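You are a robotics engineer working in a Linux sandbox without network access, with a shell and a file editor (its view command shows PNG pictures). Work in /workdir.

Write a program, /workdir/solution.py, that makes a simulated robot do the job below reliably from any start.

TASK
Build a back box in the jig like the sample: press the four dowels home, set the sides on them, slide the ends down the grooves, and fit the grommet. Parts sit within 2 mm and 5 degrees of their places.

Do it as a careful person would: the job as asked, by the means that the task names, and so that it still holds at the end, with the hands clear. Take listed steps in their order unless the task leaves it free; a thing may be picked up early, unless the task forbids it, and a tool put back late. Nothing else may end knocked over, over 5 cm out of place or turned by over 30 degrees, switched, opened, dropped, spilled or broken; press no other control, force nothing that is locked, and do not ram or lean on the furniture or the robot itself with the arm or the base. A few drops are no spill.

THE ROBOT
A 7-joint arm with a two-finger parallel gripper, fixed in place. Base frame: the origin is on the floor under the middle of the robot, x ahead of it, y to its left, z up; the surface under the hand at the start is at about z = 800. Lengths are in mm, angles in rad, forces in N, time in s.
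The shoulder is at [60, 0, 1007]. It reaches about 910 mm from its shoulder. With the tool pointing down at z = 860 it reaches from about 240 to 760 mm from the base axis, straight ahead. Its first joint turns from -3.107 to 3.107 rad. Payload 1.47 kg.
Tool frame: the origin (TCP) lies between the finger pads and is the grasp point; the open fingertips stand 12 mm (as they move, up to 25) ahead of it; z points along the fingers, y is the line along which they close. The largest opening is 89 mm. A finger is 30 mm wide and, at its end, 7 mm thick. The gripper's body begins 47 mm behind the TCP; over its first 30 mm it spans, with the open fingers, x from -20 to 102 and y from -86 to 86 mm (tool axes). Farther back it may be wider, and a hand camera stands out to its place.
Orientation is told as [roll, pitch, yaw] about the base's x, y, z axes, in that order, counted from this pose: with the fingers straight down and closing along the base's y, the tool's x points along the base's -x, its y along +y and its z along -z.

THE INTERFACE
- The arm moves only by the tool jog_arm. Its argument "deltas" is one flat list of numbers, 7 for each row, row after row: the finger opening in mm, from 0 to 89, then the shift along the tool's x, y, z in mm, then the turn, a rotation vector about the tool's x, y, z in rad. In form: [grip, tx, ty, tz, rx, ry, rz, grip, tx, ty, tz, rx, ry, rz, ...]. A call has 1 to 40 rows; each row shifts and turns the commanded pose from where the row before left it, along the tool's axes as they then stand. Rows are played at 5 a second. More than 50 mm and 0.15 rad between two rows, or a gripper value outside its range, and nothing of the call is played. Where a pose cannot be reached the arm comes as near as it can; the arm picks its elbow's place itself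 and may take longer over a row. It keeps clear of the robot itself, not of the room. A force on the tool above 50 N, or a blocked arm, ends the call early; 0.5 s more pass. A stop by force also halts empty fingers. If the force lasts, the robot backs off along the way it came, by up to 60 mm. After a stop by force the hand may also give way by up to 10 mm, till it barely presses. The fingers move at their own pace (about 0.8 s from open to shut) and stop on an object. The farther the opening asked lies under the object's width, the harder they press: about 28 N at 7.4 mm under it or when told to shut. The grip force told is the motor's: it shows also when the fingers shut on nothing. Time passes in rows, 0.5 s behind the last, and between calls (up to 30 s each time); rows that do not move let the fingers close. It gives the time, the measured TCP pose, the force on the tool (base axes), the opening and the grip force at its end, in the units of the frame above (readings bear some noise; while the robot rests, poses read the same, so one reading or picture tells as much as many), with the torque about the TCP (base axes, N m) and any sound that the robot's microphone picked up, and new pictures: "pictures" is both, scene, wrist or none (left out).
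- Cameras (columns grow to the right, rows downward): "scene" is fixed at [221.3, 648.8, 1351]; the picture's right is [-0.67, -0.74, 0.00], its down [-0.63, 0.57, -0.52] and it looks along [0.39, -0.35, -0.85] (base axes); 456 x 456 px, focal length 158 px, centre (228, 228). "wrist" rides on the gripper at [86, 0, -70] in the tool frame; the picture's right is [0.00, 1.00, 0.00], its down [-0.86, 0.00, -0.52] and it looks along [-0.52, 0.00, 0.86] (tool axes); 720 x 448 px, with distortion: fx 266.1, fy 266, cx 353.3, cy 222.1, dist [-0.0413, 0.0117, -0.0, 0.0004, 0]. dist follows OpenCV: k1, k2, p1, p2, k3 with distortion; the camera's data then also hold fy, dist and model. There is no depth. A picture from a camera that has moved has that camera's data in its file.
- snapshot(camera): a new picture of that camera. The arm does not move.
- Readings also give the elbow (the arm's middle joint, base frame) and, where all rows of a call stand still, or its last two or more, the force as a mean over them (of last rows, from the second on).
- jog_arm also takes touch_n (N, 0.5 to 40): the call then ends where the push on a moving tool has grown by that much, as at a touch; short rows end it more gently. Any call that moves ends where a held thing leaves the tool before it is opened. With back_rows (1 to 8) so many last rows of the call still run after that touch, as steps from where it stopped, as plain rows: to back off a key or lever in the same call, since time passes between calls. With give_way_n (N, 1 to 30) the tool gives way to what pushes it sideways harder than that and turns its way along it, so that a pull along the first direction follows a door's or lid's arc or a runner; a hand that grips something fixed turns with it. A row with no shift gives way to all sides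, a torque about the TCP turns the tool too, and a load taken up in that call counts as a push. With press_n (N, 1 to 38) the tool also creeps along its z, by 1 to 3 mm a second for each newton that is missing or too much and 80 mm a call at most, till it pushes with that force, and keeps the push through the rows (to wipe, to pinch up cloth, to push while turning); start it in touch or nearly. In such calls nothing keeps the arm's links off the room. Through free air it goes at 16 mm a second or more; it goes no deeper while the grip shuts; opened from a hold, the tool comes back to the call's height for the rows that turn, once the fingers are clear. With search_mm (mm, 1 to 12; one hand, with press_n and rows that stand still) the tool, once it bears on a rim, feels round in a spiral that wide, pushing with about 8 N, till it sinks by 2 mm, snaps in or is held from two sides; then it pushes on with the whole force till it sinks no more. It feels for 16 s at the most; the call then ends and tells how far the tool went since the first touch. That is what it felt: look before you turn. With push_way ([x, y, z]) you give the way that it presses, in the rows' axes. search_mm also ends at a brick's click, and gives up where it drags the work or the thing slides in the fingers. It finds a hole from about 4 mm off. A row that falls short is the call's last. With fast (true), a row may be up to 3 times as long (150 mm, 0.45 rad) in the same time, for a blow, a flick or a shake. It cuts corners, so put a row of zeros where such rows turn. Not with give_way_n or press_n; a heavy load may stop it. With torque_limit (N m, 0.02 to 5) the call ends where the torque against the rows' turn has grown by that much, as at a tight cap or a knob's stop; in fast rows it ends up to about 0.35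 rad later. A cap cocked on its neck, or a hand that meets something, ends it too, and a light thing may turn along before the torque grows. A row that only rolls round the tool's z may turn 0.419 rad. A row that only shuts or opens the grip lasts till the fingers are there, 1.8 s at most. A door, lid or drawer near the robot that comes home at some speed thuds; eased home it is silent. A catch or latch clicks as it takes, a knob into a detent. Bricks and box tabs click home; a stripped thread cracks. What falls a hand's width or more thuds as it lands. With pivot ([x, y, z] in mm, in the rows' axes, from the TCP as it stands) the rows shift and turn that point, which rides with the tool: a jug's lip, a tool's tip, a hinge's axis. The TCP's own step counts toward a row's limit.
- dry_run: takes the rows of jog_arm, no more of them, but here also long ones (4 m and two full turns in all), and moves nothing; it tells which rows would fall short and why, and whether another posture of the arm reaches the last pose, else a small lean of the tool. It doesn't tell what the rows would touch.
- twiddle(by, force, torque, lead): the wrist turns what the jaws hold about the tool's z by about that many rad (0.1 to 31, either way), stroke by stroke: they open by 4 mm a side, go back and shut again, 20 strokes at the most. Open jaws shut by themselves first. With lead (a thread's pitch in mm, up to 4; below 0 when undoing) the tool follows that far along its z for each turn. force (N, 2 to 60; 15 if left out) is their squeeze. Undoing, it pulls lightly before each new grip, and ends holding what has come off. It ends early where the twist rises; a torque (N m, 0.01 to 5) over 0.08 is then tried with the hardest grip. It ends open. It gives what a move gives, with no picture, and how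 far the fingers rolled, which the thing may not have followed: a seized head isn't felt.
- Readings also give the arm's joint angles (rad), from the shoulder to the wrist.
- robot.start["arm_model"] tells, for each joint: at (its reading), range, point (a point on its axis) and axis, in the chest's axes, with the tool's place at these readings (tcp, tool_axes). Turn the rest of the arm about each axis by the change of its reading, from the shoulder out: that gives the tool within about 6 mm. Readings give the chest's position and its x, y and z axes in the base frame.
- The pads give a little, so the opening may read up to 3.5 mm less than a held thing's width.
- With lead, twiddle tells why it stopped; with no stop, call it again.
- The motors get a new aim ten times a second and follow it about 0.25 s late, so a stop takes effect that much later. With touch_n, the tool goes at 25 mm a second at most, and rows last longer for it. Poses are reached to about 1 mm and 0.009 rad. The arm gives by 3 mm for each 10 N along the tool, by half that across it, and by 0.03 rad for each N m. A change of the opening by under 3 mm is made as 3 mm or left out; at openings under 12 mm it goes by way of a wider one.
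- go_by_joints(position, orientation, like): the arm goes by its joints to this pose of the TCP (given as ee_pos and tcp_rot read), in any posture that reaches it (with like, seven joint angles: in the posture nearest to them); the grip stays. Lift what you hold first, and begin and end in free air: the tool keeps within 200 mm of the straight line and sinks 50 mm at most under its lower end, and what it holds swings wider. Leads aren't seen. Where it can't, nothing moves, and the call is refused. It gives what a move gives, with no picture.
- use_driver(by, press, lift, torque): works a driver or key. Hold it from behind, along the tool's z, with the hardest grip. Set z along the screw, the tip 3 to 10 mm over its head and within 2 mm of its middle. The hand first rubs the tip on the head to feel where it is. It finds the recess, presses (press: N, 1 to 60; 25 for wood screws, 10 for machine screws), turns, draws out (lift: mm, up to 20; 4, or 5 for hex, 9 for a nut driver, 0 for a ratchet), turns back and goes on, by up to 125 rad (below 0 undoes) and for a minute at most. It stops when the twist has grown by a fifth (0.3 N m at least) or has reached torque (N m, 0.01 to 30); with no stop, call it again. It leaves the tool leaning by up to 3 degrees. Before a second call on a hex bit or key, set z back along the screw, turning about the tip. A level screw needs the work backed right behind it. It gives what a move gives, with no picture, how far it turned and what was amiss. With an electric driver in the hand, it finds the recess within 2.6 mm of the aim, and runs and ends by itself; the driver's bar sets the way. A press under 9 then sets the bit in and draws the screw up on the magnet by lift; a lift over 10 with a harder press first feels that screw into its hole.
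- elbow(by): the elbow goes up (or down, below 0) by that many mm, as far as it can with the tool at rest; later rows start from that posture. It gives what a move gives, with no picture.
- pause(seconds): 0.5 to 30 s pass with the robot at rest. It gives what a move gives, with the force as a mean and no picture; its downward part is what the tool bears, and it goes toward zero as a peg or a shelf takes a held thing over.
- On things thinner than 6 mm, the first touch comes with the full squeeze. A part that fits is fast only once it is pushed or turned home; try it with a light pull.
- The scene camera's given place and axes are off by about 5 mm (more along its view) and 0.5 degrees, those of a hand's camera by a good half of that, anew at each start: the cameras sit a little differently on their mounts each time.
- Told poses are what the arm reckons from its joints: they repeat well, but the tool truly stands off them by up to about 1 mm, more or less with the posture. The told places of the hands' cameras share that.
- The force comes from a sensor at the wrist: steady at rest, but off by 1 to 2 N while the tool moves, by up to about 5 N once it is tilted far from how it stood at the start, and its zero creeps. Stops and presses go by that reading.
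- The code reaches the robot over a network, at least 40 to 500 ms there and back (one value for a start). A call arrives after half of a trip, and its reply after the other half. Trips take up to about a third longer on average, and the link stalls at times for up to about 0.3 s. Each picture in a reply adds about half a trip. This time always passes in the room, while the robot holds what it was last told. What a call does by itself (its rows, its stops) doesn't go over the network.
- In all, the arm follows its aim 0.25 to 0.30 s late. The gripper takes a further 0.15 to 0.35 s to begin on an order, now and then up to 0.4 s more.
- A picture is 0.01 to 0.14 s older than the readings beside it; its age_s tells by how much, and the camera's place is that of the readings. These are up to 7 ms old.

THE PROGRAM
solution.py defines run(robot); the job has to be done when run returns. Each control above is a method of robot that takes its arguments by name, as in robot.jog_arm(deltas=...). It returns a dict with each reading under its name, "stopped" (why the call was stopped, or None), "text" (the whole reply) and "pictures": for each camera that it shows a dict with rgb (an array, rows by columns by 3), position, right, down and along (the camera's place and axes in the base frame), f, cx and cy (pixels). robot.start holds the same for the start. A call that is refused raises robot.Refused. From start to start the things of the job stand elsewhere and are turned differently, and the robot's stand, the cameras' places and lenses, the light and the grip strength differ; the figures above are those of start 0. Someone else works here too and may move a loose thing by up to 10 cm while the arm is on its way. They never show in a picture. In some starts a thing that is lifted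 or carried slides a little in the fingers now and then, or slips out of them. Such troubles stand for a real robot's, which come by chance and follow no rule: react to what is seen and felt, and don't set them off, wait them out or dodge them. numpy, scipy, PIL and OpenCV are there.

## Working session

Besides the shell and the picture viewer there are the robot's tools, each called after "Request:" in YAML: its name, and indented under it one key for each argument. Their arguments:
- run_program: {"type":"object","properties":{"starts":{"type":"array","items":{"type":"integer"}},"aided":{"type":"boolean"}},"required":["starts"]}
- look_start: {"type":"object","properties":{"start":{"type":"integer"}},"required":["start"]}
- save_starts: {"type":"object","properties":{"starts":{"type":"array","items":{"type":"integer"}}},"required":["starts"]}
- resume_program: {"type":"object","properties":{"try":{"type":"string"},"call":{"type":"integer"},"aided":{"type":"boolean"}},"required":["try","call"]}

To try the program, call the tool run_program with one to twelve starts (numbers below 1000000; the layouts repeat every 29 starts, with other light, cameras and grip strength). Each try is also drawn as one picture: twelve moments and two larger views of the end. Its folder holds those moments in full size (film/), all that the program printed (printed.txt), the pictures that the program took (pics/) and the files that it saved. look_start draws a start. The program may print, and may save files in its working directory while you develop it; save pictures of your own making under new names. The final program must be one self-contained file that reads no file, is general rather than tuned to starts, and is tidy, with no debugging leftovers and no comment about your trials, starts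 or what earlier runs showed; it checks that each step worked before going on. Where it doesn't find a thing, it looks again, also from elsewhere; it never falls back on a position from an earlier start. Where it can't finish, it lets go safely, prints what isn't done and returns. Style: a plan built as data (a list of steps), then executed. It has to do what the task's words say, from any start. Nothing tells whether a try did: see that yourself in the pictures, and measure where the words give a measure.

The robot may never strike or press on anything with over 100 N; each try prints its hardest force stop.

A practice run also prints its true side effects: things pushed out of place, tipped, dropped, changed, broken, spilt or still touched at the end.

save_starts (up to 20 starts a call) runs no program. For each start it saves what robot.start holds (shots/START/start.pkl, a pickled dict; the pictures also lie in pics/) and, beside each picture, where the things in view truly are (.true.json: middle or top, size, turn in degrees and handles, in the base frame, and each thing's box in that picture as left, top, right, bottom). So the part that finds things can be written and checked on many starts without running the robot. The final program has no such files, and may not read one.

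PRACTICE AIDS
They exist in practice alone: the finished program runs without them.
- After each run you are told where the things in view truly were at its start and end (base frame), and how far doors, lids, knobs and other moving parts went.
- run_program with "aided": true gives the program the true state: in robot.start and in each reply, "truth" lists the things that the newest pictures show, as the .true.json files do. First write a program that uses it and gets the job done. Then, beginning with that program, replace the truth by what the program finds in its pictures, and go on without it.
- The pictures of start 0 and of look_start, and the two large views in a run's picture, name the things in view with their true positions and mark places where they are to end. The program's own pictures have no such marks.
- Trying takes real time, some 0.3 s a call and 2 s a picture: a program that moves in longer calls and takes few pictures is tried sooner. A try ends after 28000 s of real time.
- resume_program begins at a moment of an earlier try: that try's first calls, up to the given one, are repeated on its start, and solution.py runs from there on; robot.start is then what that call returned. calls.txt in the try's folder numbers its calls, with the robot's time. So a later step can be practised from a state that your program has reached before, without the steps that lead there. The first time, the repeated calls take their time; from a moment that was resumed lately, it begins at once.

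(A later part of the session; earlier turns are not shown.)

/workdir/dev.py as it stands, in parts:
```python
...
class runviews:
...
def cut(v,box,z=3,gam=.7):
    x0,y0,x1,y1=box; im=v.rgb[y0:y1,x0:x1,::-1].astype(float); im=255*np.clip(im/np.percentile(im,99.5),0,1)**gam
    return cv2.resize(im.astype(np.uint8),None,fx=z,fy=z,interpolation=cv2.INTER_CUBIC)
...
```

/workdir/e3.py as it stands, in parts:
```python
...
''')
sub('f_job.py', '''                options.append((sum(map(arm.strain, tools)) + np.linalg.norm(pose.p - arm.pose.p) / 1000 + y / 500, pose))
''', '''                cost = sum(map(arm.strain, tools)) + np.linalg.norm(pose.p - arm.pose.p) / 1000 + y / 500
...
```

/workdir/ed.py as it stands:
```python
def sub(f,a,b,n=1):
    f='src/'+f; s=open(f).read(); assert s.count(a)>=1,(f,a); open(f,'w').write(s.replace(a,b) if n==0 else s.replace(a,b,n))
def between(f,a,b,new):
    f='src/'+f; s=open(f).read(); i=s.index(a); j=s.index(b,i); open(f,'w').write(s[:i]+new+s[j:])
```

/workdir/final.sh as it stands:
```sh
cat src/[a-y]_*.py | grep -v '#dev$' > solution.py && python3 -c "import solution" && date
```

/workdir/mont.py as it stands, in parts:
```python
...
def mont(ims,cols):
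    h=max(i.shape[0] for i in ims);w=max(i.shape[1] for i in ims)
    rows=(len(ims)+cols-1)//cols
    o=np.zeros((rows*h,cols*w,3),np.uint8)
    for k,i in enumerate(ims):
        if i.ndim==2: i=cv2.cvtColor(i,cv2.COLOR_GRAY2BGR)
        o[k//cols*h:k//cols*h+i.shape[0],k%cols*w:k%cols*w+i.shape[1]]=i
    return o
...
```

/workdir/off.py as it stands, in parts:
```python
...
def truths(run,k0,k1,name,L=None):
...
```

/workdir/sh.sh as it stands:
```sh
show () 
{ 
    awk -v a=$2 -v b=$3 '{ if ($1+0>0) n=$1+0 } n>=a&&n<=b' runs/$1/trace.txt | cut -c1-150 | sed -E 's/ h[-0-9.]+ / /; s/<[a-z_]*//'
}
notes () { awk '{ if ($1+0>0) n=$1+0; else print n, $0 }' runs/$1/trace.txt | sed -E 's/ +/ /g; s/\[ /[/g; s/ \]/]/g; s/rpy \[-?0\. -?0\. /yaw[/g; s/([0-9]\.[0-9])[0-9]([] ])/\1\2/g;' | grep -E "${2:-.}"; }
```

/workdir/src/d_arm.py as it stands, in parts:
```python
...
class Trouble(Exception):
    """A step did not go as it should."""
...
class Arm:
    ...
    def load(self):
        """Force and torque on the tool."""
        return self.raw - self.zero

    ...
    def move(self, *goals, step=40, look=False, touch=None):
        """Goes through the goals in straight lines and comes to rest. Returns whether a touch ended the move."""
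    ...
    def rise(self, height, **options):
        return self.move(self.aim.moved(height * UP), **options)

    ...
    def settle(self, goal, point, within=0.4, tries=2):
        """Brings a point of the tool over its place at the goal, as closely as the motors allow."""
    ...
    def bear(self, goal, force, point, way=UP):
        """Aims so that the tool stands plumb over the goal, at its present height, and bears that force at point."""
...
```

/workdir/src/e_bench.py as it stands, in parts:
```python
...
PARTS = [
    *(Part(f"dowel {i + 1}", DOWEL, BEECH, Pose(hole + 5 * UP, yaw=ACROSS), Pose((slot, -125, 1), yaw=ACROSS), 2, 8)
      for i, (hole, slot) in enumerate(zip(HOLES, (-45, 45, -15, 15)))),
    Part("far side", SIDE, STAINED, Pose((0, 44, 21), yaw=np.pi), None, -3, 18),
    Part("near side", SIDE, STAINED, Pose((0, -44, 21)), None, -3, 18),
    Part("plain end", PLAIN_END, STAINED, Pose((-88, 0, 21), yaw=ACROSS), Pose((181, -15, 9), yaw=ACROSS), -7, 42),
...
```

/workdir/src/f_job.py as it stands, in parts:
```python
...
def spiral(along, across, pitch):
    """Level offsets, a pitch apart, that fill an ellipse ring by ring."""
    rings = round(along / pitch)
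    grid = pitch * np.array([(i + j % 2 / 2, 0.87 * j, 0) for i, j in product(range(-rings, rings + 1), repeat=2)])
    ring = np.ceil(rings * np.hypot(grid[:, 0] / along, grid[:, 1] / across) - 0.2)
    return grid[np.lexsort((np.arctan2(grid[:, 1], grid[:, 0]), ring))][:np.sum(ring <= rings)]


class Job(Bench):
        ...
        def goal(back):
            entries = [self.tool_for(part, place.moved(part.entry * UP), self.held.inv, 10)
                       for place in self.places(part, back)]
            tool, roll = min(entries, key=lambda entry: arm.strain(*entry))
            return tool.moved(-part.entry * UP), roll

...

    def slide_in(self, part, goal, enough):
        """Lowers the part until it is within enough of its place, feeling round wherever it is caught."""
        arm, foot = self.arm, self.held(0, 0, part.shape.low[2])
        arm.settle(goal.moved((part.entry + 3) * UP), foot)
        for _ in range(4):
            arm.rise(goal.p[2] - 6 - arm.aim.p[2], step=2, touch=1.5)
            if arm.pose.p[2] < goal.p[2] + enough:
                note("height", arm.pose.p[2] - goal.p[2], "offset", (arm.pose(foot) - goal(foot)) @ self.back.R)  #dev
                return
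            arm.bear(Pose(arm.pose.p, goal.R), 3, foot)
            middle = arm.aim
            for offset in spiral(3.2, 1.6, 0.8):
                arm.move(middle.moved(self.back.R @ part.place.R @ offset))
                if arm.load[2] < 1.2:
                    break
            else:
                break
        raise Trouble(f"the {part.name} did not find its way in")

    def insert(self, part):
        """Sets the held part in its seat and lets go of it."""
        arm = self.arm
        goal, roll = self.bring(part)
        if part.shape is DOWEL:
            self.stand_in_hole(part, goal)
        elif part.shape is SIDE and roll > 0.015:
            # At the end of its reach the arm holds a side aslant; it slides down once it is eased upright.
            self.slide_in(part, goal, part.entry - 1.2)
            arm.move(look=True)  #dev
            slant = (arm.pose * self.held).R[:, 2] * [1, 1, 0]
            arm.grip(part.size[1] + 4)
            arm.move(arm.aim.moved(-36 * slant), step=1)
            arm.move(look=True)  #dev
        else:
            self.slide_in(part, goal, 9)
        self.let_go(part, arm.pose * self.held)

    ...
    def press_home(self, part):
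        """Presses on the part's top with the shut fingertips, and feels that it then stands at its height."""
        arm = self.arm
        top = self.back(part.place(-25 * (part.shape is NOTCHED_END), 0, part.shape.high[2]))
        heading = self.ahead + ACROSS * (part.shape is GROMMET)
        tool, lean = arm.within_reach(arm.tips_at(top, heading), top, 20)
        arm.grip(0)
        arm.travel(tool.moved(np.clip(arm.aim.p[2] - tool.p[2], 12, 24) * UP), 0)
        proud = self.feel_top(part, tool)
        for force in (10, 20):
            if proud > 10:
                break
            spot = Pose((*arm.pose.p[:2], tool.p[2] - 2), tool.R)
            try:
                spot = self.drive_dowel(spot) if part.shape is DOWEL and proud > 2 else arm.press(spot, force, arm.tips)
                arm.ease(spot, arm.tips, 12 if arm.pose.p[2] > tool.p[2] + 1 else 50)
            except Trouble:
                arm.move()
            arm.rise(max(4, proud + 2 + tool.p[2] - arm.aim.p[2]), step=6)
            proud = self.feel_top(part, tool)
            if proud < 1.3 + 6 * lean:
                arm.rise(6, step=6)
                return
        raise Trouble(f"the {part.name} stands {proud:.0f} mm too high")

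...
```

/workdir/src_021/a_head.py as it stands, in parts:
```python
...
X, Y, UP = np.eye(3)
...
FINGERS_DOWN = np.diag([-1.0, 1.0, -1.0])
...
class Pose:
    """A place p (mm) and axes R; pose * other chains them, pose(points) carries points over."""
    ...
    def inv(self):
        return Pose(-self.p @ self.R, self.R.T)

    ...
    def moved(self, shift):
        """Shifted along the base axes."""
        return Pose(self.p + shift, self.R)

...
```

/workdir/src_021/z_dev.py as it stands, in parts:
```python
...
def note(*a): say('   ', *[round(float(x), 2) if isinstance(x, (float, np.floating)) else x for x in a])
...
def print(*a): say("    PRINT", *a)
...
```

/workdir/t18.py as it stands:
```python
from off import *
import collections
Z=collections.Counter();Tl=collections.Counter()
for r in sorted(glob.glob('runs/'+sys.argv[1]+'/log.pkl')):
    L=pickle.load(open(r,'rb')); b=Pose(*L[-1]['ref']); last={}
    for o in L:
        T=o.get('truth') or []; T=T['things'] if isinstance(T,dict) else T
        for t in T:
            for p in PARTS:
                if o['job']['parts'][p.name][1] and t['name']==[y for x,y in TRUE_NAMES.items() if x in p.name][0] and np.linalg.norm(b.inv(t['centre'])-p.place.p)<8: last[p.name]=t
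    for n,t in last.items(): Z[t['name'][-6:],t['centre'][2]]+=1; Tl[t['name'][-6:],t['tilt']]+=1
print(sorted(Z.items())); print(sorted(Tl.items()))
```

```bash
cd /workdir && . ./sh.sh; show 031_start125 383 406 | grep -v match | sed -E 's/ z\[[^]]*\]//; s/ w 11.8//' | cut -c1-105; python3 - <<'EOF'
from off import *
truths('031_start125',236,404,'dowel')
V=runviews('031_start125')
cv2.imwrite('v/a.png',mont([cut(V[376],(100,120,620,360),z=2,gam=.7),cut(V[373],(100,120,620,360),z=2,gam=.7)],1))
EOF
```

```text
383 rise [0.4 -45.5 54.3] a[0.5 -0.1 0.0] F[-0.3 0.9 0.1] T[-0.05 -0.05 -0.04] STOP 3: F changed by as mu
384 bear [0.2 -45.8 53.8] a[0.9 -0.2 -1.3] F[-0.8 2.0 0.9] T[0.04 0.00 0.09]   
385 slide_in [0.3 -45.9 53.8] a[0.8 -0.1 -1.3] F[-1.1 2.4 1.5] T[0.07 -0.04 0.07]   
386 slide_in [0.5 -45.9 53.8] a[1.4 -0.0 -1.3] F[-2.6 2.8 0.6] T[0.09 -0.03 0.04]   
387 rise [0.6 -46.0 53.7] a[1.3 0.0 -0.0] F[-0.6 1.0 1.1] T[0.01 -0.02 0.01] STOP 2: F changed by as much
388 bear [1.2 -45.6 53.8] a[0.8 -0.4 -1.1] F[-2.2 1.4 1.8] T[0.08 0.02 0.05]   
389 slide_in [1.2 -45.5 53.8] a[0.7 -0.5 -1.1] F[-2.1 1.4 1.8] T[0.07 0.06 0.05]   
390 slide_in [1.3 -45.6 53.8] a[1.4 -0.4 -1.1] F[-2.4 1.2 1.8] T[0.05 0.09 0.04]   
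391 slide_in [1.3 -45.6 53.7] a[-0.2 -0.4 -1.0] F[-1.3 1.8 1.9] T[0.11 0.05 0.05]   
392 slide_in [1.3 -45.6 53.6] a[0.2 -1.1 -0.9] F[-1.2 1.8 1.8] T[0.11 0.01 0.05]   
393 slide_in [1.3 -45.6 53.6] a[1.0 -1.1 -0.9] F[-1.2 1.9 1.7] T[0.10 0.05 0.07]   
394 slide_in [1.6 -45.5 53.6] a[1.9 -0.5 -0.9] F[-3.4 1.3 2.0] T[0.03 0.06 0.04]   
395 slide_in [1.6 -45.3 53.2] a[0.8 -0.0 -0.5] F[-2.3 0.0 2.9] T[-0.01 0.02 0.08]   
396 slide_in [1.6 -45.3 53.2] a[-0.0 -0.0 -0.5] F[-0.9 0.4 1.3] T[-0.02 0.03 0.10]   
397 slide_in [0.7 -45.5 53.0] a[-0.3 -0.5 -0.3] F[1.5 1.0 0.6] T[0.04 -0.06 0.07]   
398 rise [-0.3 -45.4 52.3] a[0.7 -0.6 0.0] F[0.7 1.6 -1.4] T[0.07 0.13 0.10] STOP 2: F changed by as much
399 bear [-0.3 -45.5 51.2] a[1.3 -0.7 -1.5] F[-1.5 1.0 1.8] T[0.09 0.07 0.00]   
400 slide_in [-0.1 -45.5 51.1] a[1.2 -0.7 -1.4] F[-1.7 1.1 2.0] T[0.12 0.05 0.01]   
401 slide_in [-0.1 -45.5 51.0] a[2.0 -0.7 -1.3] F[-1.7 1.2 1.9] T[0.12 0.04 0.02]   
402 slide_in [-0.1 -45.3 50.8] a[0.4 -0.9 -1.1] F[-1.1 1.8 1.9] T[0.20 0.10 -0.01]   
403 slide_in [-0.1 -45.3 50.7] a[0.8 -1.6 -1.0] F[-1.1 2.3 1.8] T[0.13 0.08 0.02]   
404 slide_in [0.1 -45.5 50.7] a[1.3 -1.4 -1.0] F[-2.1 4.4 -0.3] T[0.20 0.03 0.02]   
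    PRINT near side: the near side did not find its way in
    TROUBLE the near side did not find its way in
405 rise [0.6 -46.9 74.7] a[0.8 -0.1 -0.0] F[0.3 -0.4 0.3] T[0.01 0.00 -0.01]   
    spot [-200. -135.    5.] rpy [ 0.  0. -0.] -0.01 [np.float64(0.7)]
406 travel [-200.7 -135.4 59.5] a[0.0 0.0 0.0] F[0.2 0.3 0.7] T[-0.06 0.02 -0.02] w 0.0 STOP 22: the held
    PRINT near side: stopped in row 22: the held thing left the tool; the commanded pose is now the measu
    TROUBLE stopped in row 22: the held thing left the tool; the commanded pose is now the measured one
  238 [ 62. -44.   6.] yaw -0 tilt 1
  238 [62. 44.  5.] yaw -0 tilt 0
  240 [-62.  44.   6.] yaw -0 tilt 0
  240 [-61. -44.   6.] yaw -0 tilt 1
  294 [ 62. -44.   6.] yaw -0 tilt 0
```

View /workdir/v/a.png

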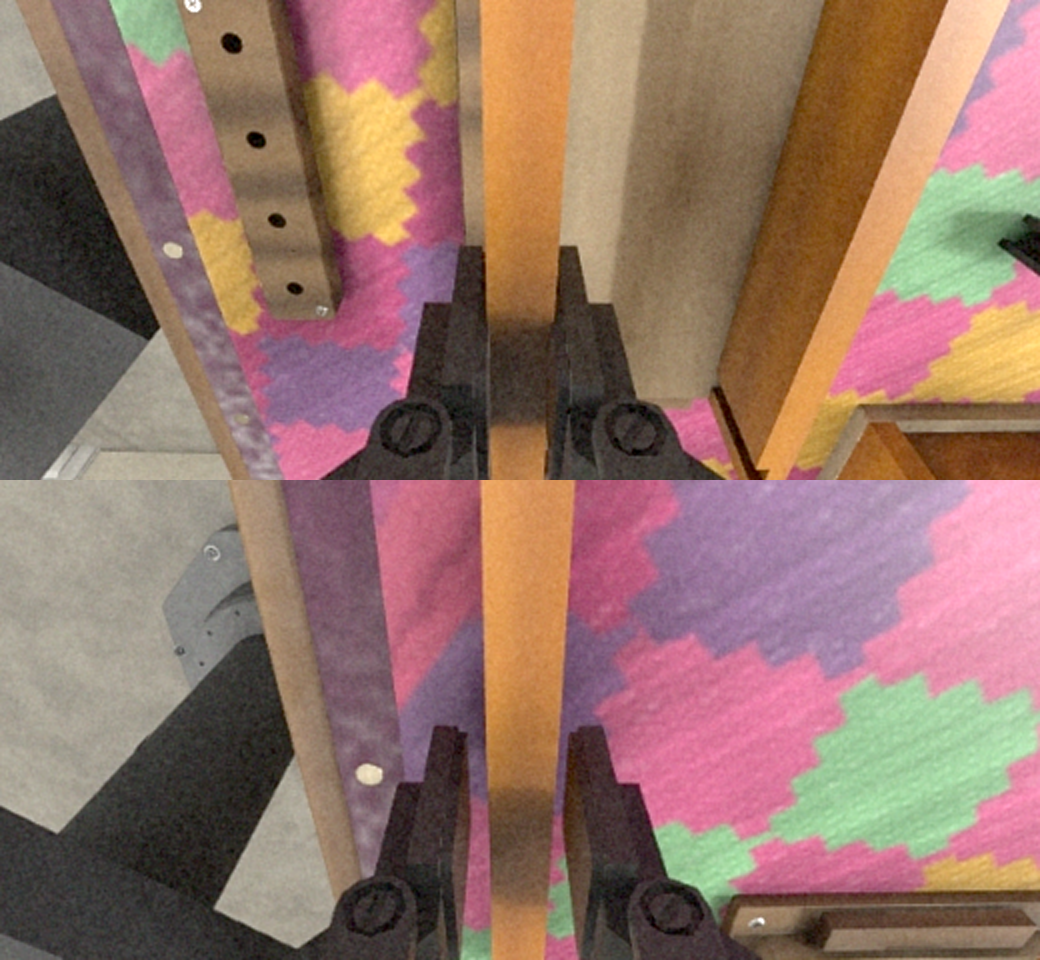

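```bash
cd /workdir && cat > slides.py <<'EOF'
from off import *
n=0
for r in sorted(sum((glob.glob(f'runs/{g}/log.pkl') for g in sys.argv[1:]),[])):
    L=pickle.load(open(r,'rb')); b=Pose(*L[-1]['ref']); i=0
    while i<len(L):
        if L[i]['who']=='rise<slide_in':
            k=i
            while k+1<len(L) and ('slide_in' in L[k+1]['who'] or 'relax' in L[k+1]['who']) : k+=1
            n+=1
            if k>i:
                o=L[i]; p=[p for p in PARTS if p.name==o['job']['part']][0]; held=Pose(*o['job']['held']); s=''; pl=b*p.place; m=0
                for o in L[i:k+1]:
                    tool=Pose(o['ee_pos'],Rotation.from_euler('xyz',o['tcp_rot']).as_matrix()@FINGERS_DOWN); f=np.array([0,0,p.shape.low[2]])
                    d=pl.inv((tool*held)(f))-f; F=o['load'][:3]@pl.R
                    if o['who'].startswith('slide'): m+=1; continue
                    s+=(f' s{m}' if m else '')+f" |{o['who'][0]} {d[0]:.1f},{d[1]:.1f},{p.entry-d[2]:.1f}"+(f" F{F[0]:.0f},{F[1]:.0f},{F[2]:.0f}" if o['who'][0]=='b' else ''); m=0
                print(r[6:-8].replace('start',''),p.name,i+1,s.replace('-0,','0,'),f's{m}' if m else '')
            i=k
        i+=1
print(n)
EOF
python3 slides.py '019*' '02[01]*' '031*'
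```

```text
19_1 far side 191  |r 0.4,0.7,1.7 |b -0.2,1.2,3.7 F0,-2,1 s1 |r -0.2,1.7,6.0 |b -0.2,1.5,6.9 F1,-2,1 s2 |r 0.2,1.4,8.8 |b 0.1,1.5,9.1 F0,-2,1 s6 |r 0.3,1.5,10.4 
19_1 near side 229  |r -0.5,-0.6,3.6 |b -0.4,-0.8,5.3 F-1,1,1 s1 |r -0.3,-0.8,15.8 
19_16 near side 185  |r 0.7,-0.6,3.2 |b 0.5,-1.2,4.5 F0,2,1 s1 |r 0.5,-0.9,12.8 
19_16 plain end 209  |r 0.4,-0.2,1.1 |b -1.1,-0.4,4.3 F0,0,0 s1 |r -1.2,-0.5,42.0 
19_21 near side 197  |r -0.3,0.5,4.0 |b -0.1,0.2,6.1 F0,0,-0 s1 |r 0.5,0.0,17.2 
19_21 plain end 222  |r -0.1,0.1,0.6 |b -1.2,-0.2,3.9 F0,0,0 s1 |r -1.5,-0.4,41.9 
19_21 notched end 246  |r -0.8,-0.3,2.2 |b -0.7,-0.7,4.9 F0,0,-0 s1 |r -0.9,-0.5,42.2 
19_22 near side 195  |r -0.2,0.5,-2.0 |b 0.1,0.6,-0.3 F0,0,1 s1 |r -0.1,-0.2,5.1 |b 0.2,0.0,7.3 F0,0,0 s1 |r 0.7,-0.1,10.1 
19_6 near side 219  |r -0.0,0.6,2.6 |b 0.4,-0.6,4.9 F0,1,1 s1 |r 0.7,-0.1,17.4 
19_6 plain end 245  |r -0.5,0.5,1.1 |b -1.1,-0.4,4.3 F0,-1,0 s1 |r -0.7,-0.1,42.1 
19_6 notched end 283  |r -1.9,-0.3,0.8 |b -1.7,-0.3,2.9 F0,0,0 s1 |r -1.5,-0.3,42.0 
20_3 near side 321  |r -0.4,0.7,2.7 |b -0.2,0.2,4.4 F0,1,0 s1 |r -0.1,0.2,18.2 
20_3 plain end 346  |r -0.5,0.3,2.1 |b -1.8,-0.0,5.2 F0,0,0 s1 |r -1.0,-0.6,41.8 
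20_31 far side 219  |r -0.6,0.9,3.3 |b -0.4,1.1,5.0 F0,-1,0 s1 |r 0.1,1.5,9.3 
20_41 far side 233  |r -0.0,-0.6,3.0 |b -0.4,-0.2,4.9 F0,0,0 s1 |r 0.0,-0.2,18.3 
20_43 far side 202  |r 0.4,-0.1,2.6 |b 0.2,0.1,2.3 F0,-1,3 s2 |r 0.7,0.7,9.1 
20_43 near side 339  |r -0.3,0.2,2.6 |b -0.3,-0.6,4.5 F0,1,0 s1 |r 0.1,-0.6,17.6 
20_43 plain end 362  |r -1.3,-0.1,28.4 |b -1.3,-0.1,32.2 F0,0,0 s1 |r -1.3,-0.3,35.2 
20_43 notched end 454  |r -0.3,0.1,1.2 |b -1.7,0.2,3.4 F0,1,0 s1 |r -1.7,0.1,34.7 
20_45 plain end 318  |r 0.7,0.0,2.3 |b 0.1,-0.3,4.1 F0,0,0 s1 |r 0.4,-0.1,42.1 
20_50 plain end 351  |r -1.4,0.3,0.6 |b -1.7,-0.1,3.7 F0,0,-0 s1 |r -0.8,0.1,41.1 
20_51 near side 262  |r 0.9,0.4,2.8 |b 0.3,0.1,4.5 F0,0,0 s1 |r 0.5,-0.1,18.1 
21_38 far side 164  |r -0.4,0.9,3.8 |b -0.4,1.1,5.3 F1,-2,1 s1 |r -0.6,1.6,8.3 |b -0.5,1.8,8.8 F1,-2,1 s7 |r 0.1,1.7,10.3 
21_38 near side 199  |r 0.5,-1.4,2.1 |b 0.6,-1.5,3.5 F-1,1,1 s1 |r 0.6,-1.7,8.8 |b 0.8,-1.6,10.1 F-1,1,1 s3 |r 0.6,-1.7,11.3 
21_38 plain end 228  |r -0.8,-0.3,1.7 |b -1.1,-0.8,4.5 F0,1,0 s1 |r -1.2,-0.9,5.9 |b -1.7,-1.1,8.6 F0,1,0 s1 |r -2.0,-1.1,25.9 |b -1.9,-1.1,27.0 F2,2,1 s2 |r -1.5,-0.8,38.6 
21_38 notched end 258  |r -0.5,-0.8,1.6 |b -2.0,-1.0,3.7 F0,1,0 s1 |r -1.8,-0.7,42.2 
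21_62 near side 188  |r 0.5,0.0,2.9 |b 0.1,-0.6,4.9 F0,0,1 s1 |r -0.1,-0.2,18.2 
21_62 grommet 258  |r -0.2,1.3,1.4 |b -1.0,0.5,3.9 F0,0,0 s1 |r -1.2,0.8,27.0 
21_63 far side 158  |r -0.3,-0.1,2.4 |b -0.7,0.1,4.8 F0,0,0 s1 |r -0.5,0.3,7.5 |b -0.7,0.7,9.5 F0,-1,1 s1 |r -0.1,0.3,13.3 
21_63 near side 186  |r -0.1,-0.2,3.1 |b 0.1,-0.7,4.3 F0,1,0 s1 |r 0.1,-0.5,14.4 
21_63 plain end 210  |r -0.0,-0.1,2.0 |b -1.8,-0.7,5.0 F0,0,-0 s1 |r -1.3,-0.7,42.0 
21_65 far side 171  |r 0.7,0.8,1.7 |b -0.2,1.0,3.4 F1,-1,1 s1 |r -0.6,0.9,17.1 
21_65 notched end 239  |r -0.4,0.2,1.7 |b -1.9,-0.0,5.0 F0,0,0 s1 |r -1.0,0.6,41.9 
21_66 far side 177  |r 0.3,-0.2,2.2 |b 0.4,0.5,5.5 F0,-1,0 s1 |r 0.1,0.1,16.0 
21_66 near side 202  |r -0.4,-0.6,4.1 |b -0.1,-1.0,5.7 F0,0,0 s1 |r -0.1,-1.1,13.9 
21_66 notched end 249  |r -0.5,0.6,1.9 |b -1.0,0.4,4.5 F0,0,-0 s1 |r -1.5,0.8,41.9 
21_71 far side 168  |r -0.1,-0.1,2.9 |b 0.2,0.6,4.8 F0,-1,1 s1 |r 0.3,0.5,16.5 
21_71 near side 194  |r -0.1,-0.5,1.9 |b -0.0,-1.5,4.1 F0,1,0 s1 |r -0.0,-1.2,14.7 
21_73 near side 191  |r -0.1,0.2,4.3 |b -0.0,-0.4,6.3 F0,1,0 s1 |r -0.5,-0.9,18.5 
21_75 near side 204  |r -0.3,0.6,1.7 |b -0.4,-0.8,4.6 F0,1,0 s1 |r -0.7,-0.6,17.9 
21_76 far side 178  |r -0.1,0.1,4.0 |b -0.5,1.0,6.0 F0,-1,0 s1 |r -0.4,1.0,11.9 
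21_76 near side 205  |r 0.2,-0.2,2.9 |b 0.2,-0.9,5.0 F-1,1,-0 s1 |r 0.3,-0.4,18.1 
21_77 far side 176  |r -0.3,-0.1,2.8 |b -0.2,1.0,4.6 F0,-1,0 s1 |r -0.3,0.9,13.4 
21_77 near side 201  |r -0.1,0.1,3.2 |b 0.0,-0.3,5.7 F0,0,0 s1 |r 0.2,-0.2,18.0 
21_77 plain end 228  |r 0.7,0.3,1.5 |b -0.3,-0.2,3.5 F0,0,0 s1 |r -0.3,-0.1,42.2 
21_81 far side 166  |r 0.6,0.3,3.0 |b -0.2,0.7,4.7 F1,-1,0 s1 |r 0.1,0.8,18.0 
21_81 plain end 215  |r 0.1,-0.1,1.9 |b -1.1,-0.3,4.1 F0,0,-0 s1 |r -0.6,-0.3,42.0 
21_82 near side 276  |r -0.7,-0.1,2.1 |b -0.7,-0.7,3.3 F0,1,0 s1 |r -0.5,-0.8,13.4 
21_82 notched end 322  |r -0.3,-0.2,1.8 |b -1.5,0.3,4.8 F0,0,0 s1 |r -0.9,0.3,42.1 
31_119 plain end 298  |r -0.6,1.1,1.6 |b -2.0,0.7,4.7 F0,0,-0 s1 |r -1.2,0.6,41.7 
31_119 plain end 330  |r -0.8,0.3,2.3 |b -1.8,0.2,4.9 F0,0,0 s1 |r -0.6,0.0,41.8 
31_123 far side 241  |r 0.0,-0.0,2.8 |b -0.6,0.4,5.1 F1,0,0 s1 |r -0.3,0.1,17.9 
31_123 near side 268  |r -0.1,-0.3,1.9 |b 0.4,-0.3,4.4 F-1,0,0 s1 |r 0.7,-0.6,7.9 |b 0.6,-1.2,9.5 F0,2,1 s1 |r 0.6,-1.3,12.4 
31_125 far side 271  |r -0.5,0.4,1.9 |b -0.6,0.7,3.8 F0,-1,-0 s1 |r -0.8,1.1,10.6 
31_125 near side 380  |r -0.0,-0.6,2.5 |b 0.2,-1.1,3.8 F0,2,1 s1 |r 0.5,-1.5,7.0 |b 0.3,-1.6,7.5 F-1,2,1 s2 |r 0.7,-1.7,7.6 |b 1.0,-1.6,7.5 F-2,1,2 s9 |r -0.5,-1.5,9.0 |b -0.1,-1.3,10.1 F-1,1,2 s5
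31_125 near side 429  |r 0.3,-0.1,-6.5 |b 0.9,-2.2,-4.8 F0,0,-0 s1 |r 0.9,-2.3,-4.5 |b 1.2,-2.7,-2.4 F0,0,0 s1 |r 0.7,-2.5,10.4 
31_125 near side 477  |r -0.0,-0.6,-6.3 |b 0.6,-2.6,-4.3 F0,0,1 s1 |r 0.5,-3.1,10.9 
31_125 near side 522  |r 0.5,-0.8,-6.8 |b 1.4,-1.9,-6.2 F0,-1,1 s1 |r 1.4,-1.9,-6.0 |b 1.6,-2.7,-5.0 F-1,-1,1 s3 |r 0.8,-3.0,2.1 |b 0.7,-2.5,2.1 F0,-1,3 s2 |r 1.0,-3.4,3.1 |b 1.1,-3.9,3.9 F-1,1,1 s1
31_125 near side 564  |r 0.2,-0.5,-6.8 |b 1.7,-2.4,-5.8 F0,-1,0 s1 |r 1.5,-2.2,-5.2 |b 1.1,-2.7,-4.0 F-1,0,0 s1 |r 1.2,-2.6,1.1 |b 1.3,-2.7,1.4 F-2,1,2 s4 |r 1.3,-3.9,2.6 |b 1.2,-4.2,3.0 F-1,1,1 s3
31_66 near side 259  |r -0.6,-0.3,2.0 |b 0.0,-0.9,2.9 F1,1,2 s2 |r 0.9,-1.2,8.5 |b 1.0,-1.1,10.3 F0,1,1 s1 |r 0.8,-1.2,15.2 
31_66 plain end 306  |r -0.8,0.3,2.0 |b -1.7,0.0,4.2 F0,1,0 s1 |r -1.3,0.1,6.5 |b -2.4,0.2,9.0 F0,1,1 s1 |r -2.4,0.5,13.4 |b -2.7,0.3,16.0 F1,1,0 s1 |r -2.3,0.7,23.6 |b -2.7,0.5,24.7 F2,1,1 s2
31_66 plain end 342  |r -0.8,-0.1,1.7 |b -1.5,0.0,3.6 F0,1,0 s1 |r -1.8,-0.0,41.9 
31_66 notched end 384  |r 0.2,0.2,1.2 |b -1.3,0.5,4.5 F0,0,0 s1 |r -1.3,0.2,41.4 
144
```

```bash
cd /workdir && python3 - <<'EOF'
from ed import *
between('f_job.py','    def slide_in(','    def insert(','''    def feel_round(self, part, goal):
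        """Rubs the part round on what has caught it. Returns whether it then sank in."""
        arm = self.arm
        arm.bear(Pose(arm.pose.p, goal.R), 3, self.held(0, 0, part.shape.low[2]))
        middle = arm.aim
        for offset in spiral(3.2, 1.6, 0.8):
            arm.move(middle.moved(self.back.R @ part.place.R @ offset))
            if arm.load[2] < 1.2:
                return True
        return False

    def slide_in(self, part, goal, enough):
        """Lowers the part, giving way sideways, until it is within enough of its place or at least well in its seat."""
        arm = self.arm
        arm.settle(goal.moved((part.entry + 3) * UP), self.held(0, 0, part.shape.low[2]))
        for _ in range(10):
            before = arm.pose.p[2] - goal.p[2]
            arm.rise(goal.p[2] - 6 - arm.aim.p[2], step=2, touch=1.5)
            height = arm.pose.p[2] - goal.p[2]
            note("height", height)  #dev
            if height < enough:
                break
            if np.linalg.norm(arm.load[:2]) > 0.9:
                arm.move(arm.aim.moved(np.clip(arm.load[:3] * [0.5, 0.5, 0], -1, 1)))
            elif before - height < 1 and not self.feel_round(part, goal):
                break
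        if height > max(enough, part.entry - 6):
            raise Trouble(f"the {part.name} did not find its way in")

''')
sub('f_job.py','tool.p[2], 12, 24) * UP), 0)','tool.p[2], 12, 50) * UP), 0)')
sub('f_job.py','            if proud > 10:\n','            if proud > max(10, part.entry - 5):\n')
EOF
sed -i "s/'relax' in/'feel_round' in/; s/if o\['who'\].startswith('slide'): m+=1; continue/if o['who'].startswith('feel'): m+=1; continue/; s/if o\['who'\]\[0\]=='b' else/if o['who'][0]!='r' else/" slides.py; sh build.sh; python3 - <<'EOF'
from off import *
v=[]
for r in sorted(glob.glob('runs/02[01]*/log.pkl')+glob.glob('runs/031*/log.pkl')):
    L=pickle.load(open(r,'rb'))
    for a,o in zip(L,L[1:]):
        if o['who']=='rise<slide_in' and a['who'].startswith('settle'): v.append((np.linalg.norm(a['load'][:2]),np.linalg.norm(o['load'][:2])))
print(np.percentile(v,[10,50,75,90,97,100],axis=0).T)
EOF
```

```text
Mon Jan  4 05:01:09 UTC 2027
[[0.06 0.16 0.24 0.35 0.91 1.72]
 [0.09 0.27 0.36 0.55 0.7  0.93]]
```

Request:
run_program:
  starts: [38,1,125,63,22,119]
  aided: true

```text
start 38: the program ran to its end; ended at 597 s after 280 calls; force stops 0; side effects: none; picture: runs/032_start38/film.png
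truly, at the start (base frame, mm): grooved side middle [135.0, 581.0, 821.0], turned 51.0 degrees; grooved side middle [-21.0, 731.0, 821.0], turned 80.0 degrees; plain end middle [364.0, 356.0, 825.0], turned -47.0 degrees; notched end middle [396.0, 321.0, 825.0], turned -47.0 degrees; cable grommet middle [384.0, 583.0, 813.0], turned -67.0 degrees; wooden dowel middle [129.0, 446.0, 817.0], turned -47.0 degrees; wooden dowel middle [150.0, 424.0, 817.0], turned -47.0 degrees; wooden dowel middle [170.0, 402.0, 817.0], turned -47.0 degrees; wooden dowel middle [190.0, 380.0, 817.0], turned -47.0 degrees; plywood back middle [251.0, 498.0, 811.0], turned -47.0 degrees; four-switch carton middle [304.0, 680.0, 815.0], turned 97.0 degrees; sample box middle [529.0, 450.0, 826.0], turned -47.0 degrees
truly, at the end (base frame, mm): grooved side middle [283.0, 528.0, 837.0], turned 133.0 degrees; grooved side middle [219.0, 468.0, 837.0], turned -47.0 degrees; plain end middle [191.0, 563.0, 837.0], turned -47.0 degrees; notched end middle [311.0, 433.0, 837.0], turned -47.0 degrees; cable grommet middle [311.0, 433.0, 844.0], turned -47.0 degrees; plywood back middle [251.0, 498.0, 811.0], turned -47.0 degrees; four-switch carton middle [304.0, 680.0, 815.0], turned 97.0 degrees; two-socket carton middle [297.0, 739.0, 815.0], turned 97.0 degrees; three-socket carton middle [396.0, 686.0, 829.0], turned -85.0 degrees; sample box middle [529.0, 450.0, 826.0], turned -47.0 degrees; two-socket carton middle [174.0, 816.0, 815.0], turned -83.0 degrees; two-socket carton middle [290.0, 798.0, 815.0], turned -83.0 degrees
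truly, parts that move: shipping carton lid turns from 0 (shut) to 170 (open) degrees: -0 at the start, -0 to -0 on the way, -0 at the end

start 1: the program ran to its end; ended at 878 s after 370 calls; force stops 0; side effects: none; picture: runs/032_start1/film.png
truly, at the start (base frame, mm): grooved side middle [244.0, 558.0, 821.0], turned 37.0 degrees; grooved side middle [119.0, 595.0, 821.0], turned 32.0 degrees; plain end middle [513.0, 358.0, 825.0], turned -38.0 degrees; notched end middle [550.0, 328.0, 825.0], turned -38.0 degrees; cable grommet middle [420.0, 339.0, 813.0], turned -171.0 degrees; wooden dowel middle [267.0, 412.0, 817.0], turned -38.0 degrees; wooden dowel middle [291.0, 393.0, 817.0], turned -38.0 degrees; wooden dowel middle [314.0, 375.0, 817.0], turned -38.0 degrees; wooden dowel middle [338.0, 356.0, 817.0], turned -38.0 degrees; plywood back middle [380.0, 482.0, 811.0], turned -38.0 degrees; sample box middle [662.0, 476.0, 826.0], turned -38.0 degrees; four-switch carton middle [405.0, 670.0, 815.0], turned 106.0 degrees; three-socket carton middle [495.0, 689.0, 829.0], turned -76.0 degrees
truly, at the end (base frame, mm): grooved side middle [407.0, 517.0, 837.0], turned 142.0 degrees; grooved side middle [353.0, 448.0, 837.0], turned -38.0 degrees; plain end middle [310.0, 536.0, 837.0], turned -38.0 degrees; notched end middle [449.0, 429.0, 837.0], turned -38.0 degrees; cable grommet middle [449.0, 428.0, 844.0], turned 142.0 degrees; plywood back middle [380.0, 482.0, 811.0], turned -38.0 degrees; four-switch carton middle [405.0, 670.0, 815.0], turned 106.0 degrees; two-socket carton middle [389.0, 727.0, 815.0], turned 105.0 degrees; three-socket carton middle [495.0, 689.0, 829.0], turned -76.0 degrees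; sample box middle [662.0, 476.0, 826.0], turned -38.0 degrees; two-socket carton middle [256.0, 784.0, 815.0], turned -74.0 degrees; two-socket carton middle [373.0, 784.0, 815.0], turned -74.0 degrees
truly, parts that move: shipping carton lid turns from 0 (shut) to 170 (open) degrees: -0 at the start, -0 to -0 on the way, -0 at the end

start 125: the program ran to its end; ended at 681 s after 277 calls; force stops 0; side effects: none; picture: runs/032_start125/film.png
truly, at the start (base frame, mm): grooved side middle [135.0, 581.0, 821.0], turned 51.0 degrees; grooved side middle [-21.0, 731.0, 821.0], turned 80.0 degrees; plain end middle [364.0, 356.0, 825.0], turned -47.0 degrees; notched end middle [396.0, 321.0, 825.0], turned -47.0 degrees; cable grommet middle [384.0, 583.0, 813.0], turned -67.0 degrees; sample box middle [529.0, 450.0, 826.0], turned -47.0 degrees; plywood back middle [251.0, 498.0, 811.0], turned -47.0 degrees
truly, at the end (base frame, mm): grooved side middle [283.0, 528.0, 837.0], turned 133.0 degrees; grooved side middle [219.0, 468.0, 837.0], turned -47.0 degrees; plain end middle [191.0, 563.0, 837.0], turned -47.0 degrees; notched end middle [311.0, 434.0, 837.0], turned -47.0 degrees; cable grommet middle [311.0, 434.0, 844.0], turned -47.0 degrees; plywood back middle [251.0, 498.0, 811.0], turned -47.0 degrees; four-switch carton middle [304.0, 680.0, 815.0], turned 97.0 degrees; two-socket carton middle [297.0, 739.0, 815.0], turned 97.0 degrees; three-socket carton middle [396.0, 686.0, 829.0], turned -85.0 degrees; sample box middle [529.0, 450.0, 826.0], turned -47.0 degrees; two-socket carton middle [174.0, 816.0, 815.0], turned -83.0 degrees; two-socket carton middle [290.0, 798.0, 815.0], turned -83.0 degrees
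truly, parts that move: shipping carton lid turns from 0 (shut) to 170 (open) degrees: -0 at the start, -0 to -0 on the way, -0 at the end

start 63: the program ran to its end; ended at 593 s after 275 calls; force stops 0; side effects: none; picture: runs/032_start63/film.png
truly, at the start (base frame, mm): grooved side middle [320.0, 407.0, 821.0], turned -50.0 degrees; grooved side middle [305.0, 632.0, 821.0], turned 56.0 degrees; plain end middle [557.0, 396.0, 825.0], turned -46.0 degrees; notched end middle [590.0, 362.0, 825.0], turned -46.0 degrees; cable grommet middle [469.0, 388.0, 813.0], turned 102.0 degrees; wooden dowel middle [321.0, 484.0, 817.0], turned -46.0 degrees; wooden dowel middle [342.0, 463.0, 817.0], turned -46.0 degrees; wooden dowel middle [363.0, 441.0, 817.0], turned -46.0 degrees; wooden dowel middle [383.0, 419.0, 817.0], turned -46.0 degrees
truly, at the end (base frame, mm): grooved side middle [411.0, 508.0, 837.0], turned -46.0 degrees; grooved side middle [475.0, 568.0, 837.0], turned 134.0 degrees; plain end middle [382.0, 602.0, 837.0], turned -46.0 degrees; notched end middle [504.0, 475.0, 837.0], turned -47.0 degrees; cable grommet middle [504.0, 475.0, 844.0], turned 133.0 degrees; plywood back middle [443.0, 538.0, 811.0], turned -46.0 degrees; four-switch carton middle [494.0, 720.0, 815.0], turned 98.0 degrees; two-socket carton middle [486.0, 779.0, 815.0], turned 97.0 degrees; three-socket carton middle [586.0, 727.0, 829.0], turned -84.0 degrees; sample box middle [721.0, 492.0, 826.0], turned -46.0 degrees; two-socket carton middle [362.0, 854.0, 815.0], turned -82.0 degrees; two-socket carton middle [479.0, 838.0, 815.0], turned -82.0 degrees
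truly, parts that move: shipping carton lid turns from 0 (shut) to 170 (open) degrees: -0 at the start, -0 to -0 on the way, -0 at the end

start 22: the program ran to its end; ended at 620 s after 283 calls; force stops 1, the hardest at 60 N; side effects: none; picture: runs/032_start22/film.png
truly, at the start (base frame, mm): grooved side middle [331.0, 621.0, 821.0], turned 24.0 degrees; grooved side middle [293.0, 716.0, 821.0], turned 23.0 degrees; plain end middle [612.0, 390.0, 825.0], turned -49.0 degrees; notched end middle [644.0, 353.0, 825.0], turned -49.0 degrees; cable grommet middle [642.0, 255.0, 813.0], turned -173.0 degrees; wooden dowel middle [381.0, 489.0, 817.0], turned -49.0 degrees; wooden dowel middle [401.0, 466.0, 817.0], turned -49.0 degrees; wooden dowel middle [421.0, 443.0, 817.0], turned -49.0 degrees; wooden dowel middle [440.0, 421.0, 817.0], turned -49.0 degrees; plywood back middle [505.0, 536.0, 811.0], turned -49.0 degrees
truly, at the end (base frame, mm): grooved side middle [539.0, 565.0, 837.0], turned 131.0 degrees; grooved side middle [472.0, 507.0, 837.0], turned -49.0 degrees; plain end middle [447.0, 603.0, 837.0], turned -49.0 degrees; notched end middle [563.0, 470.0, 837.0], turned -49.0 degrees; cable grommet middle [563.0, 470.0, 844.0], turned 132.0 degrees; plywood back middle [505.0, 537.0, 811.0], turned -49.0 degrees; four-switch carton middle [565.0, 716.0, 815.0], turned 95.0 degrees; two-socket carton middle [560.0, 775.0, 815.0], turned 94.0 degrees; three-socket carton middle [657.0, 718.0, 829.0], turned -87.0 degrees; sample box middle [781.0, 477.0, 826.0], turned -49.0 degrees; two-socket carton middle [440.0, 856.0, 815.0], turned -85.0 degrees; two-socket carton middle [555.0, 834.0, 815.0], turned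 -85.0 degrees
truly, parts that move: shipping carton lid turns from 0 (shut) to 170 (open) degrees: -0 at the start, -0 to -0 on the way, -0 at the end

start 119: the program ran to its end; ended at 854 s after 333 calls; force stops 0; side effects: none; picture: runs/032_start119/film.png
truly, at the start (base frame, mm): grooved side middle [365.0, 461.0, 821.0], turned -47.0 degrees; grooved side middle [410.0, 677.0, 821.0], turned 161.0 degrees; plain end middle [668.0, 343.0, 825.0], turned -49.0 degrees; notched end middle [699.0, 306.0, 825.0], turned -49.0 degrees; cable grommet middle [698.0, 212.0, 813.0], turned 116.0 degrees; wooden dowel middle [437.0, 443.0, 817.0], turned -49.0 degrees; wooden dowel middle [457.0, 420.0, 817.0], turned -49.0 degrees; wooden dowel middle [476.0, 397.0, 817.0], turned -49.0 degrees; wooden dowel middle [496.0, 374.0, 817.0], turned -49.0 degrees; plywood back middle [562.0, 490.0, 811.0], turned -49.0 degrees
truly, at the end (base frame, mm): grooved side middle [595.0, 518.0, 837.0], turned 131.0 degrees; grooved side middle [528.0, 460.0, 837.0], turned -49.0 degrees; plain end middle [504.0, 556.0, 837.0], turned -49.0 degrees; notched end middle [619.0, 423.0, 837.0], turned -49.0 degrees; cable grommet middle [618.0, 422.0, 844.0], turned 131.0 degrees; plywood back middle [562.0, 489.0, 811.0], turned -49.0 degrees; four-switch carton middle [622.0, 670.0, 815.0], turned 95.0 degrees; two-socket carton middle [617.0, 728.0, 815.0], turned 94.0 degrees; three-socket carton middle [714.0, 671.0, 829.0], turned -87.0 degrees; sample box middle [837.0, 430.0, 826.0], turned -49.0 degrees; two-socket carton middle [497.0, 810.0, 815.0], turned -85.0 degrees; two-socket carton middle [613.0, 787.0, 815.0], turned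 -85.0 degrees
truly, parts that move: shipping carton lid turns from 0 (shut) to 170 (open) degrees: -0 at the start, -0 to -0 on the way, -0 at the end
```

```bash
cd /workdir && . ./sh.sh; python3 slides.py '032*' | cut -c1-220; for s in 38 1 125 63 22 119; do echo == $s; notes 032_start$s 'PRINT|RESYNC' | cut -c1-110; done; python3 t18.py '032*'
```

```text
32_1 near side 286  |r 0.2,-0.6,3.2 |r 0.2,-0.5,2.9 |b 0.2,-1.3,5.4 F0,1,0 s1 |r 0.4,-1.6,7.7 |r 0.4,-1.4,13.1 
32_119 near side 184  |r 0.0,0.6,1.7 |r 0.2,0.4,2.2 |b 0.6,0.3,4.7 F0,0,0 s1 |r 0.4,-0.2,14.7 
32_22 grommet 267  |r -0.2,0.5,-2.1 |r 0.1,0.7,23.5 
32_38 far side 165  |r -0.2,0.2,2.3 |r 0.0,-0.2,2.1 |b -0.2,1.0,4.0 F1,-2,1 s2 |r 0.6,0.8,14.7 
32_38 near side 190  |r -0.7,-1.1,2.2 |r -0.7,-0.6,18.1 
32_38 plain end 216  |r -0.2,0.5,1.5 |r -0.1,0.4,1.8 |b -0.6,0.0,3.9 F0,0,0 s1 |r -0.4,-0.1,41.9 
32_63 near side 181  |r 0.4,0.4,3.2 |r 0.4,0.4,4.1 |b 0.4,0.2,5.9 F0,0,0 s1 |r 0.7,-0.1,18.2 
32_63 plain end 209  |r -0.5,0.1,1.6 |r -0.9,0.0,42.1 
30
== 38
280 PRINT The box is built.
== 1
65 PRINT dowel 2: stopped in row 12: the held thing left the tool; the commanded pose is now the measured one
83 PRINT dowel 2: stopped in row 21: the held thing left the tool; the commanded pose is now the measured one
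370 PRINT The box is built.
== 125
277 PRINT The box is built.
== 63
275 PRINT The box is built.
== 22
283 PRINT The box is built.
== 119
249 PRINT grommet: the grommet is not where it was
263 PRINT grommet: stopped in row 23: the held thing left the tool; the commanded pose is now the measured one
333 PRINT The box is built.
[((' dowel', 820.0), 12), ((' dowel', 821.0), 12), (('d side', 837.0), 12), (('ed end', 837.0), 6), (('in end', 837.0), 6), (('rommet', 844.0), 6)]
[((' dowel', 0), 12), ((' dowel', 1), 9), ((' dowel', 2), 3), (('d side', 0), 12), (('ed end', 0), 6), (('in end', 0), 6), (('rommet', 0), 6)]
```

```bash
cd /workdir && python3 - <<'EOF'
from ed import *
between('f_job.py','    def feel_round(','    def slide_in(','''    def feel_round(self, part, goal):
        """Rubs the part round on what has caught it. Returns whether it then sank in."""
        arm, foot = self.arm, self.held(0, 0, part.shape.low[2])
        spot = Pose(arm.pose.p, goal.R)
        arm.bear(spot, 3, foot)
        middle = arm.aim
        for offset in spiral(3.2, 1.6, 0.8) @ (self.back * part.place).R.T:
            arm.move(middle.moved(offset))
            if arm.load[2] < 1.2:
                arm.bear(spot.moved(offset), 0, foot)
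                return True
        return False

''')
EOF
cp -r src src_033; sh final.sh; awk 'length>120 {print NR": "length": "$0}' solution.py; grep -nE 'note\(|DEV|trace\(|dev_|pickle|fmt\(|truth|open\(' solution.py; cp solution.py sol_033.py; sed -n '/^PARTS = /,/^TABLE = /p' solution.py
```

```text
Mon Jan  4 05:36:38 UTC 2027
PARTS = [
    *(Part(f"dowel {i + 1}", DOWEL, BEECH, Pose(hole + 5 * UP, yaw=ACROSS), Pose((slot, -125, 1), yaw=ACROSS), 2, 8)
      for i, (hole, slot) in enumerate(zip(HOLES, (-45, 45, -15, 15)))),
    Part("far side", SIDE, STAINED, Pose((0, 44, 21), yaw=np.pi), None, -3, 18),
    Part("near side", SIDE, STAINED, Pose((0, -44, 21)), None, -3, 18),
    Part("plain end", PLAIN_END, STAINED, Pose((-88, 0, 21), yaw=ACROSS), Pose((181, -15, 9), yaw=ACROSS), -7, 42),
    Part("notched end", NOTCHED_END, STAINED, Pose((88, 0, 21), yaw=ACROSS), Pose((229, -15, 9), yaw=ACROSS), -9, 42),
    Part("grommet", GROMMET, RUBBER, Pose((88, 0, 28.5), yaw=ACROSS), None, -2, 27)]

TABLE = -16
```

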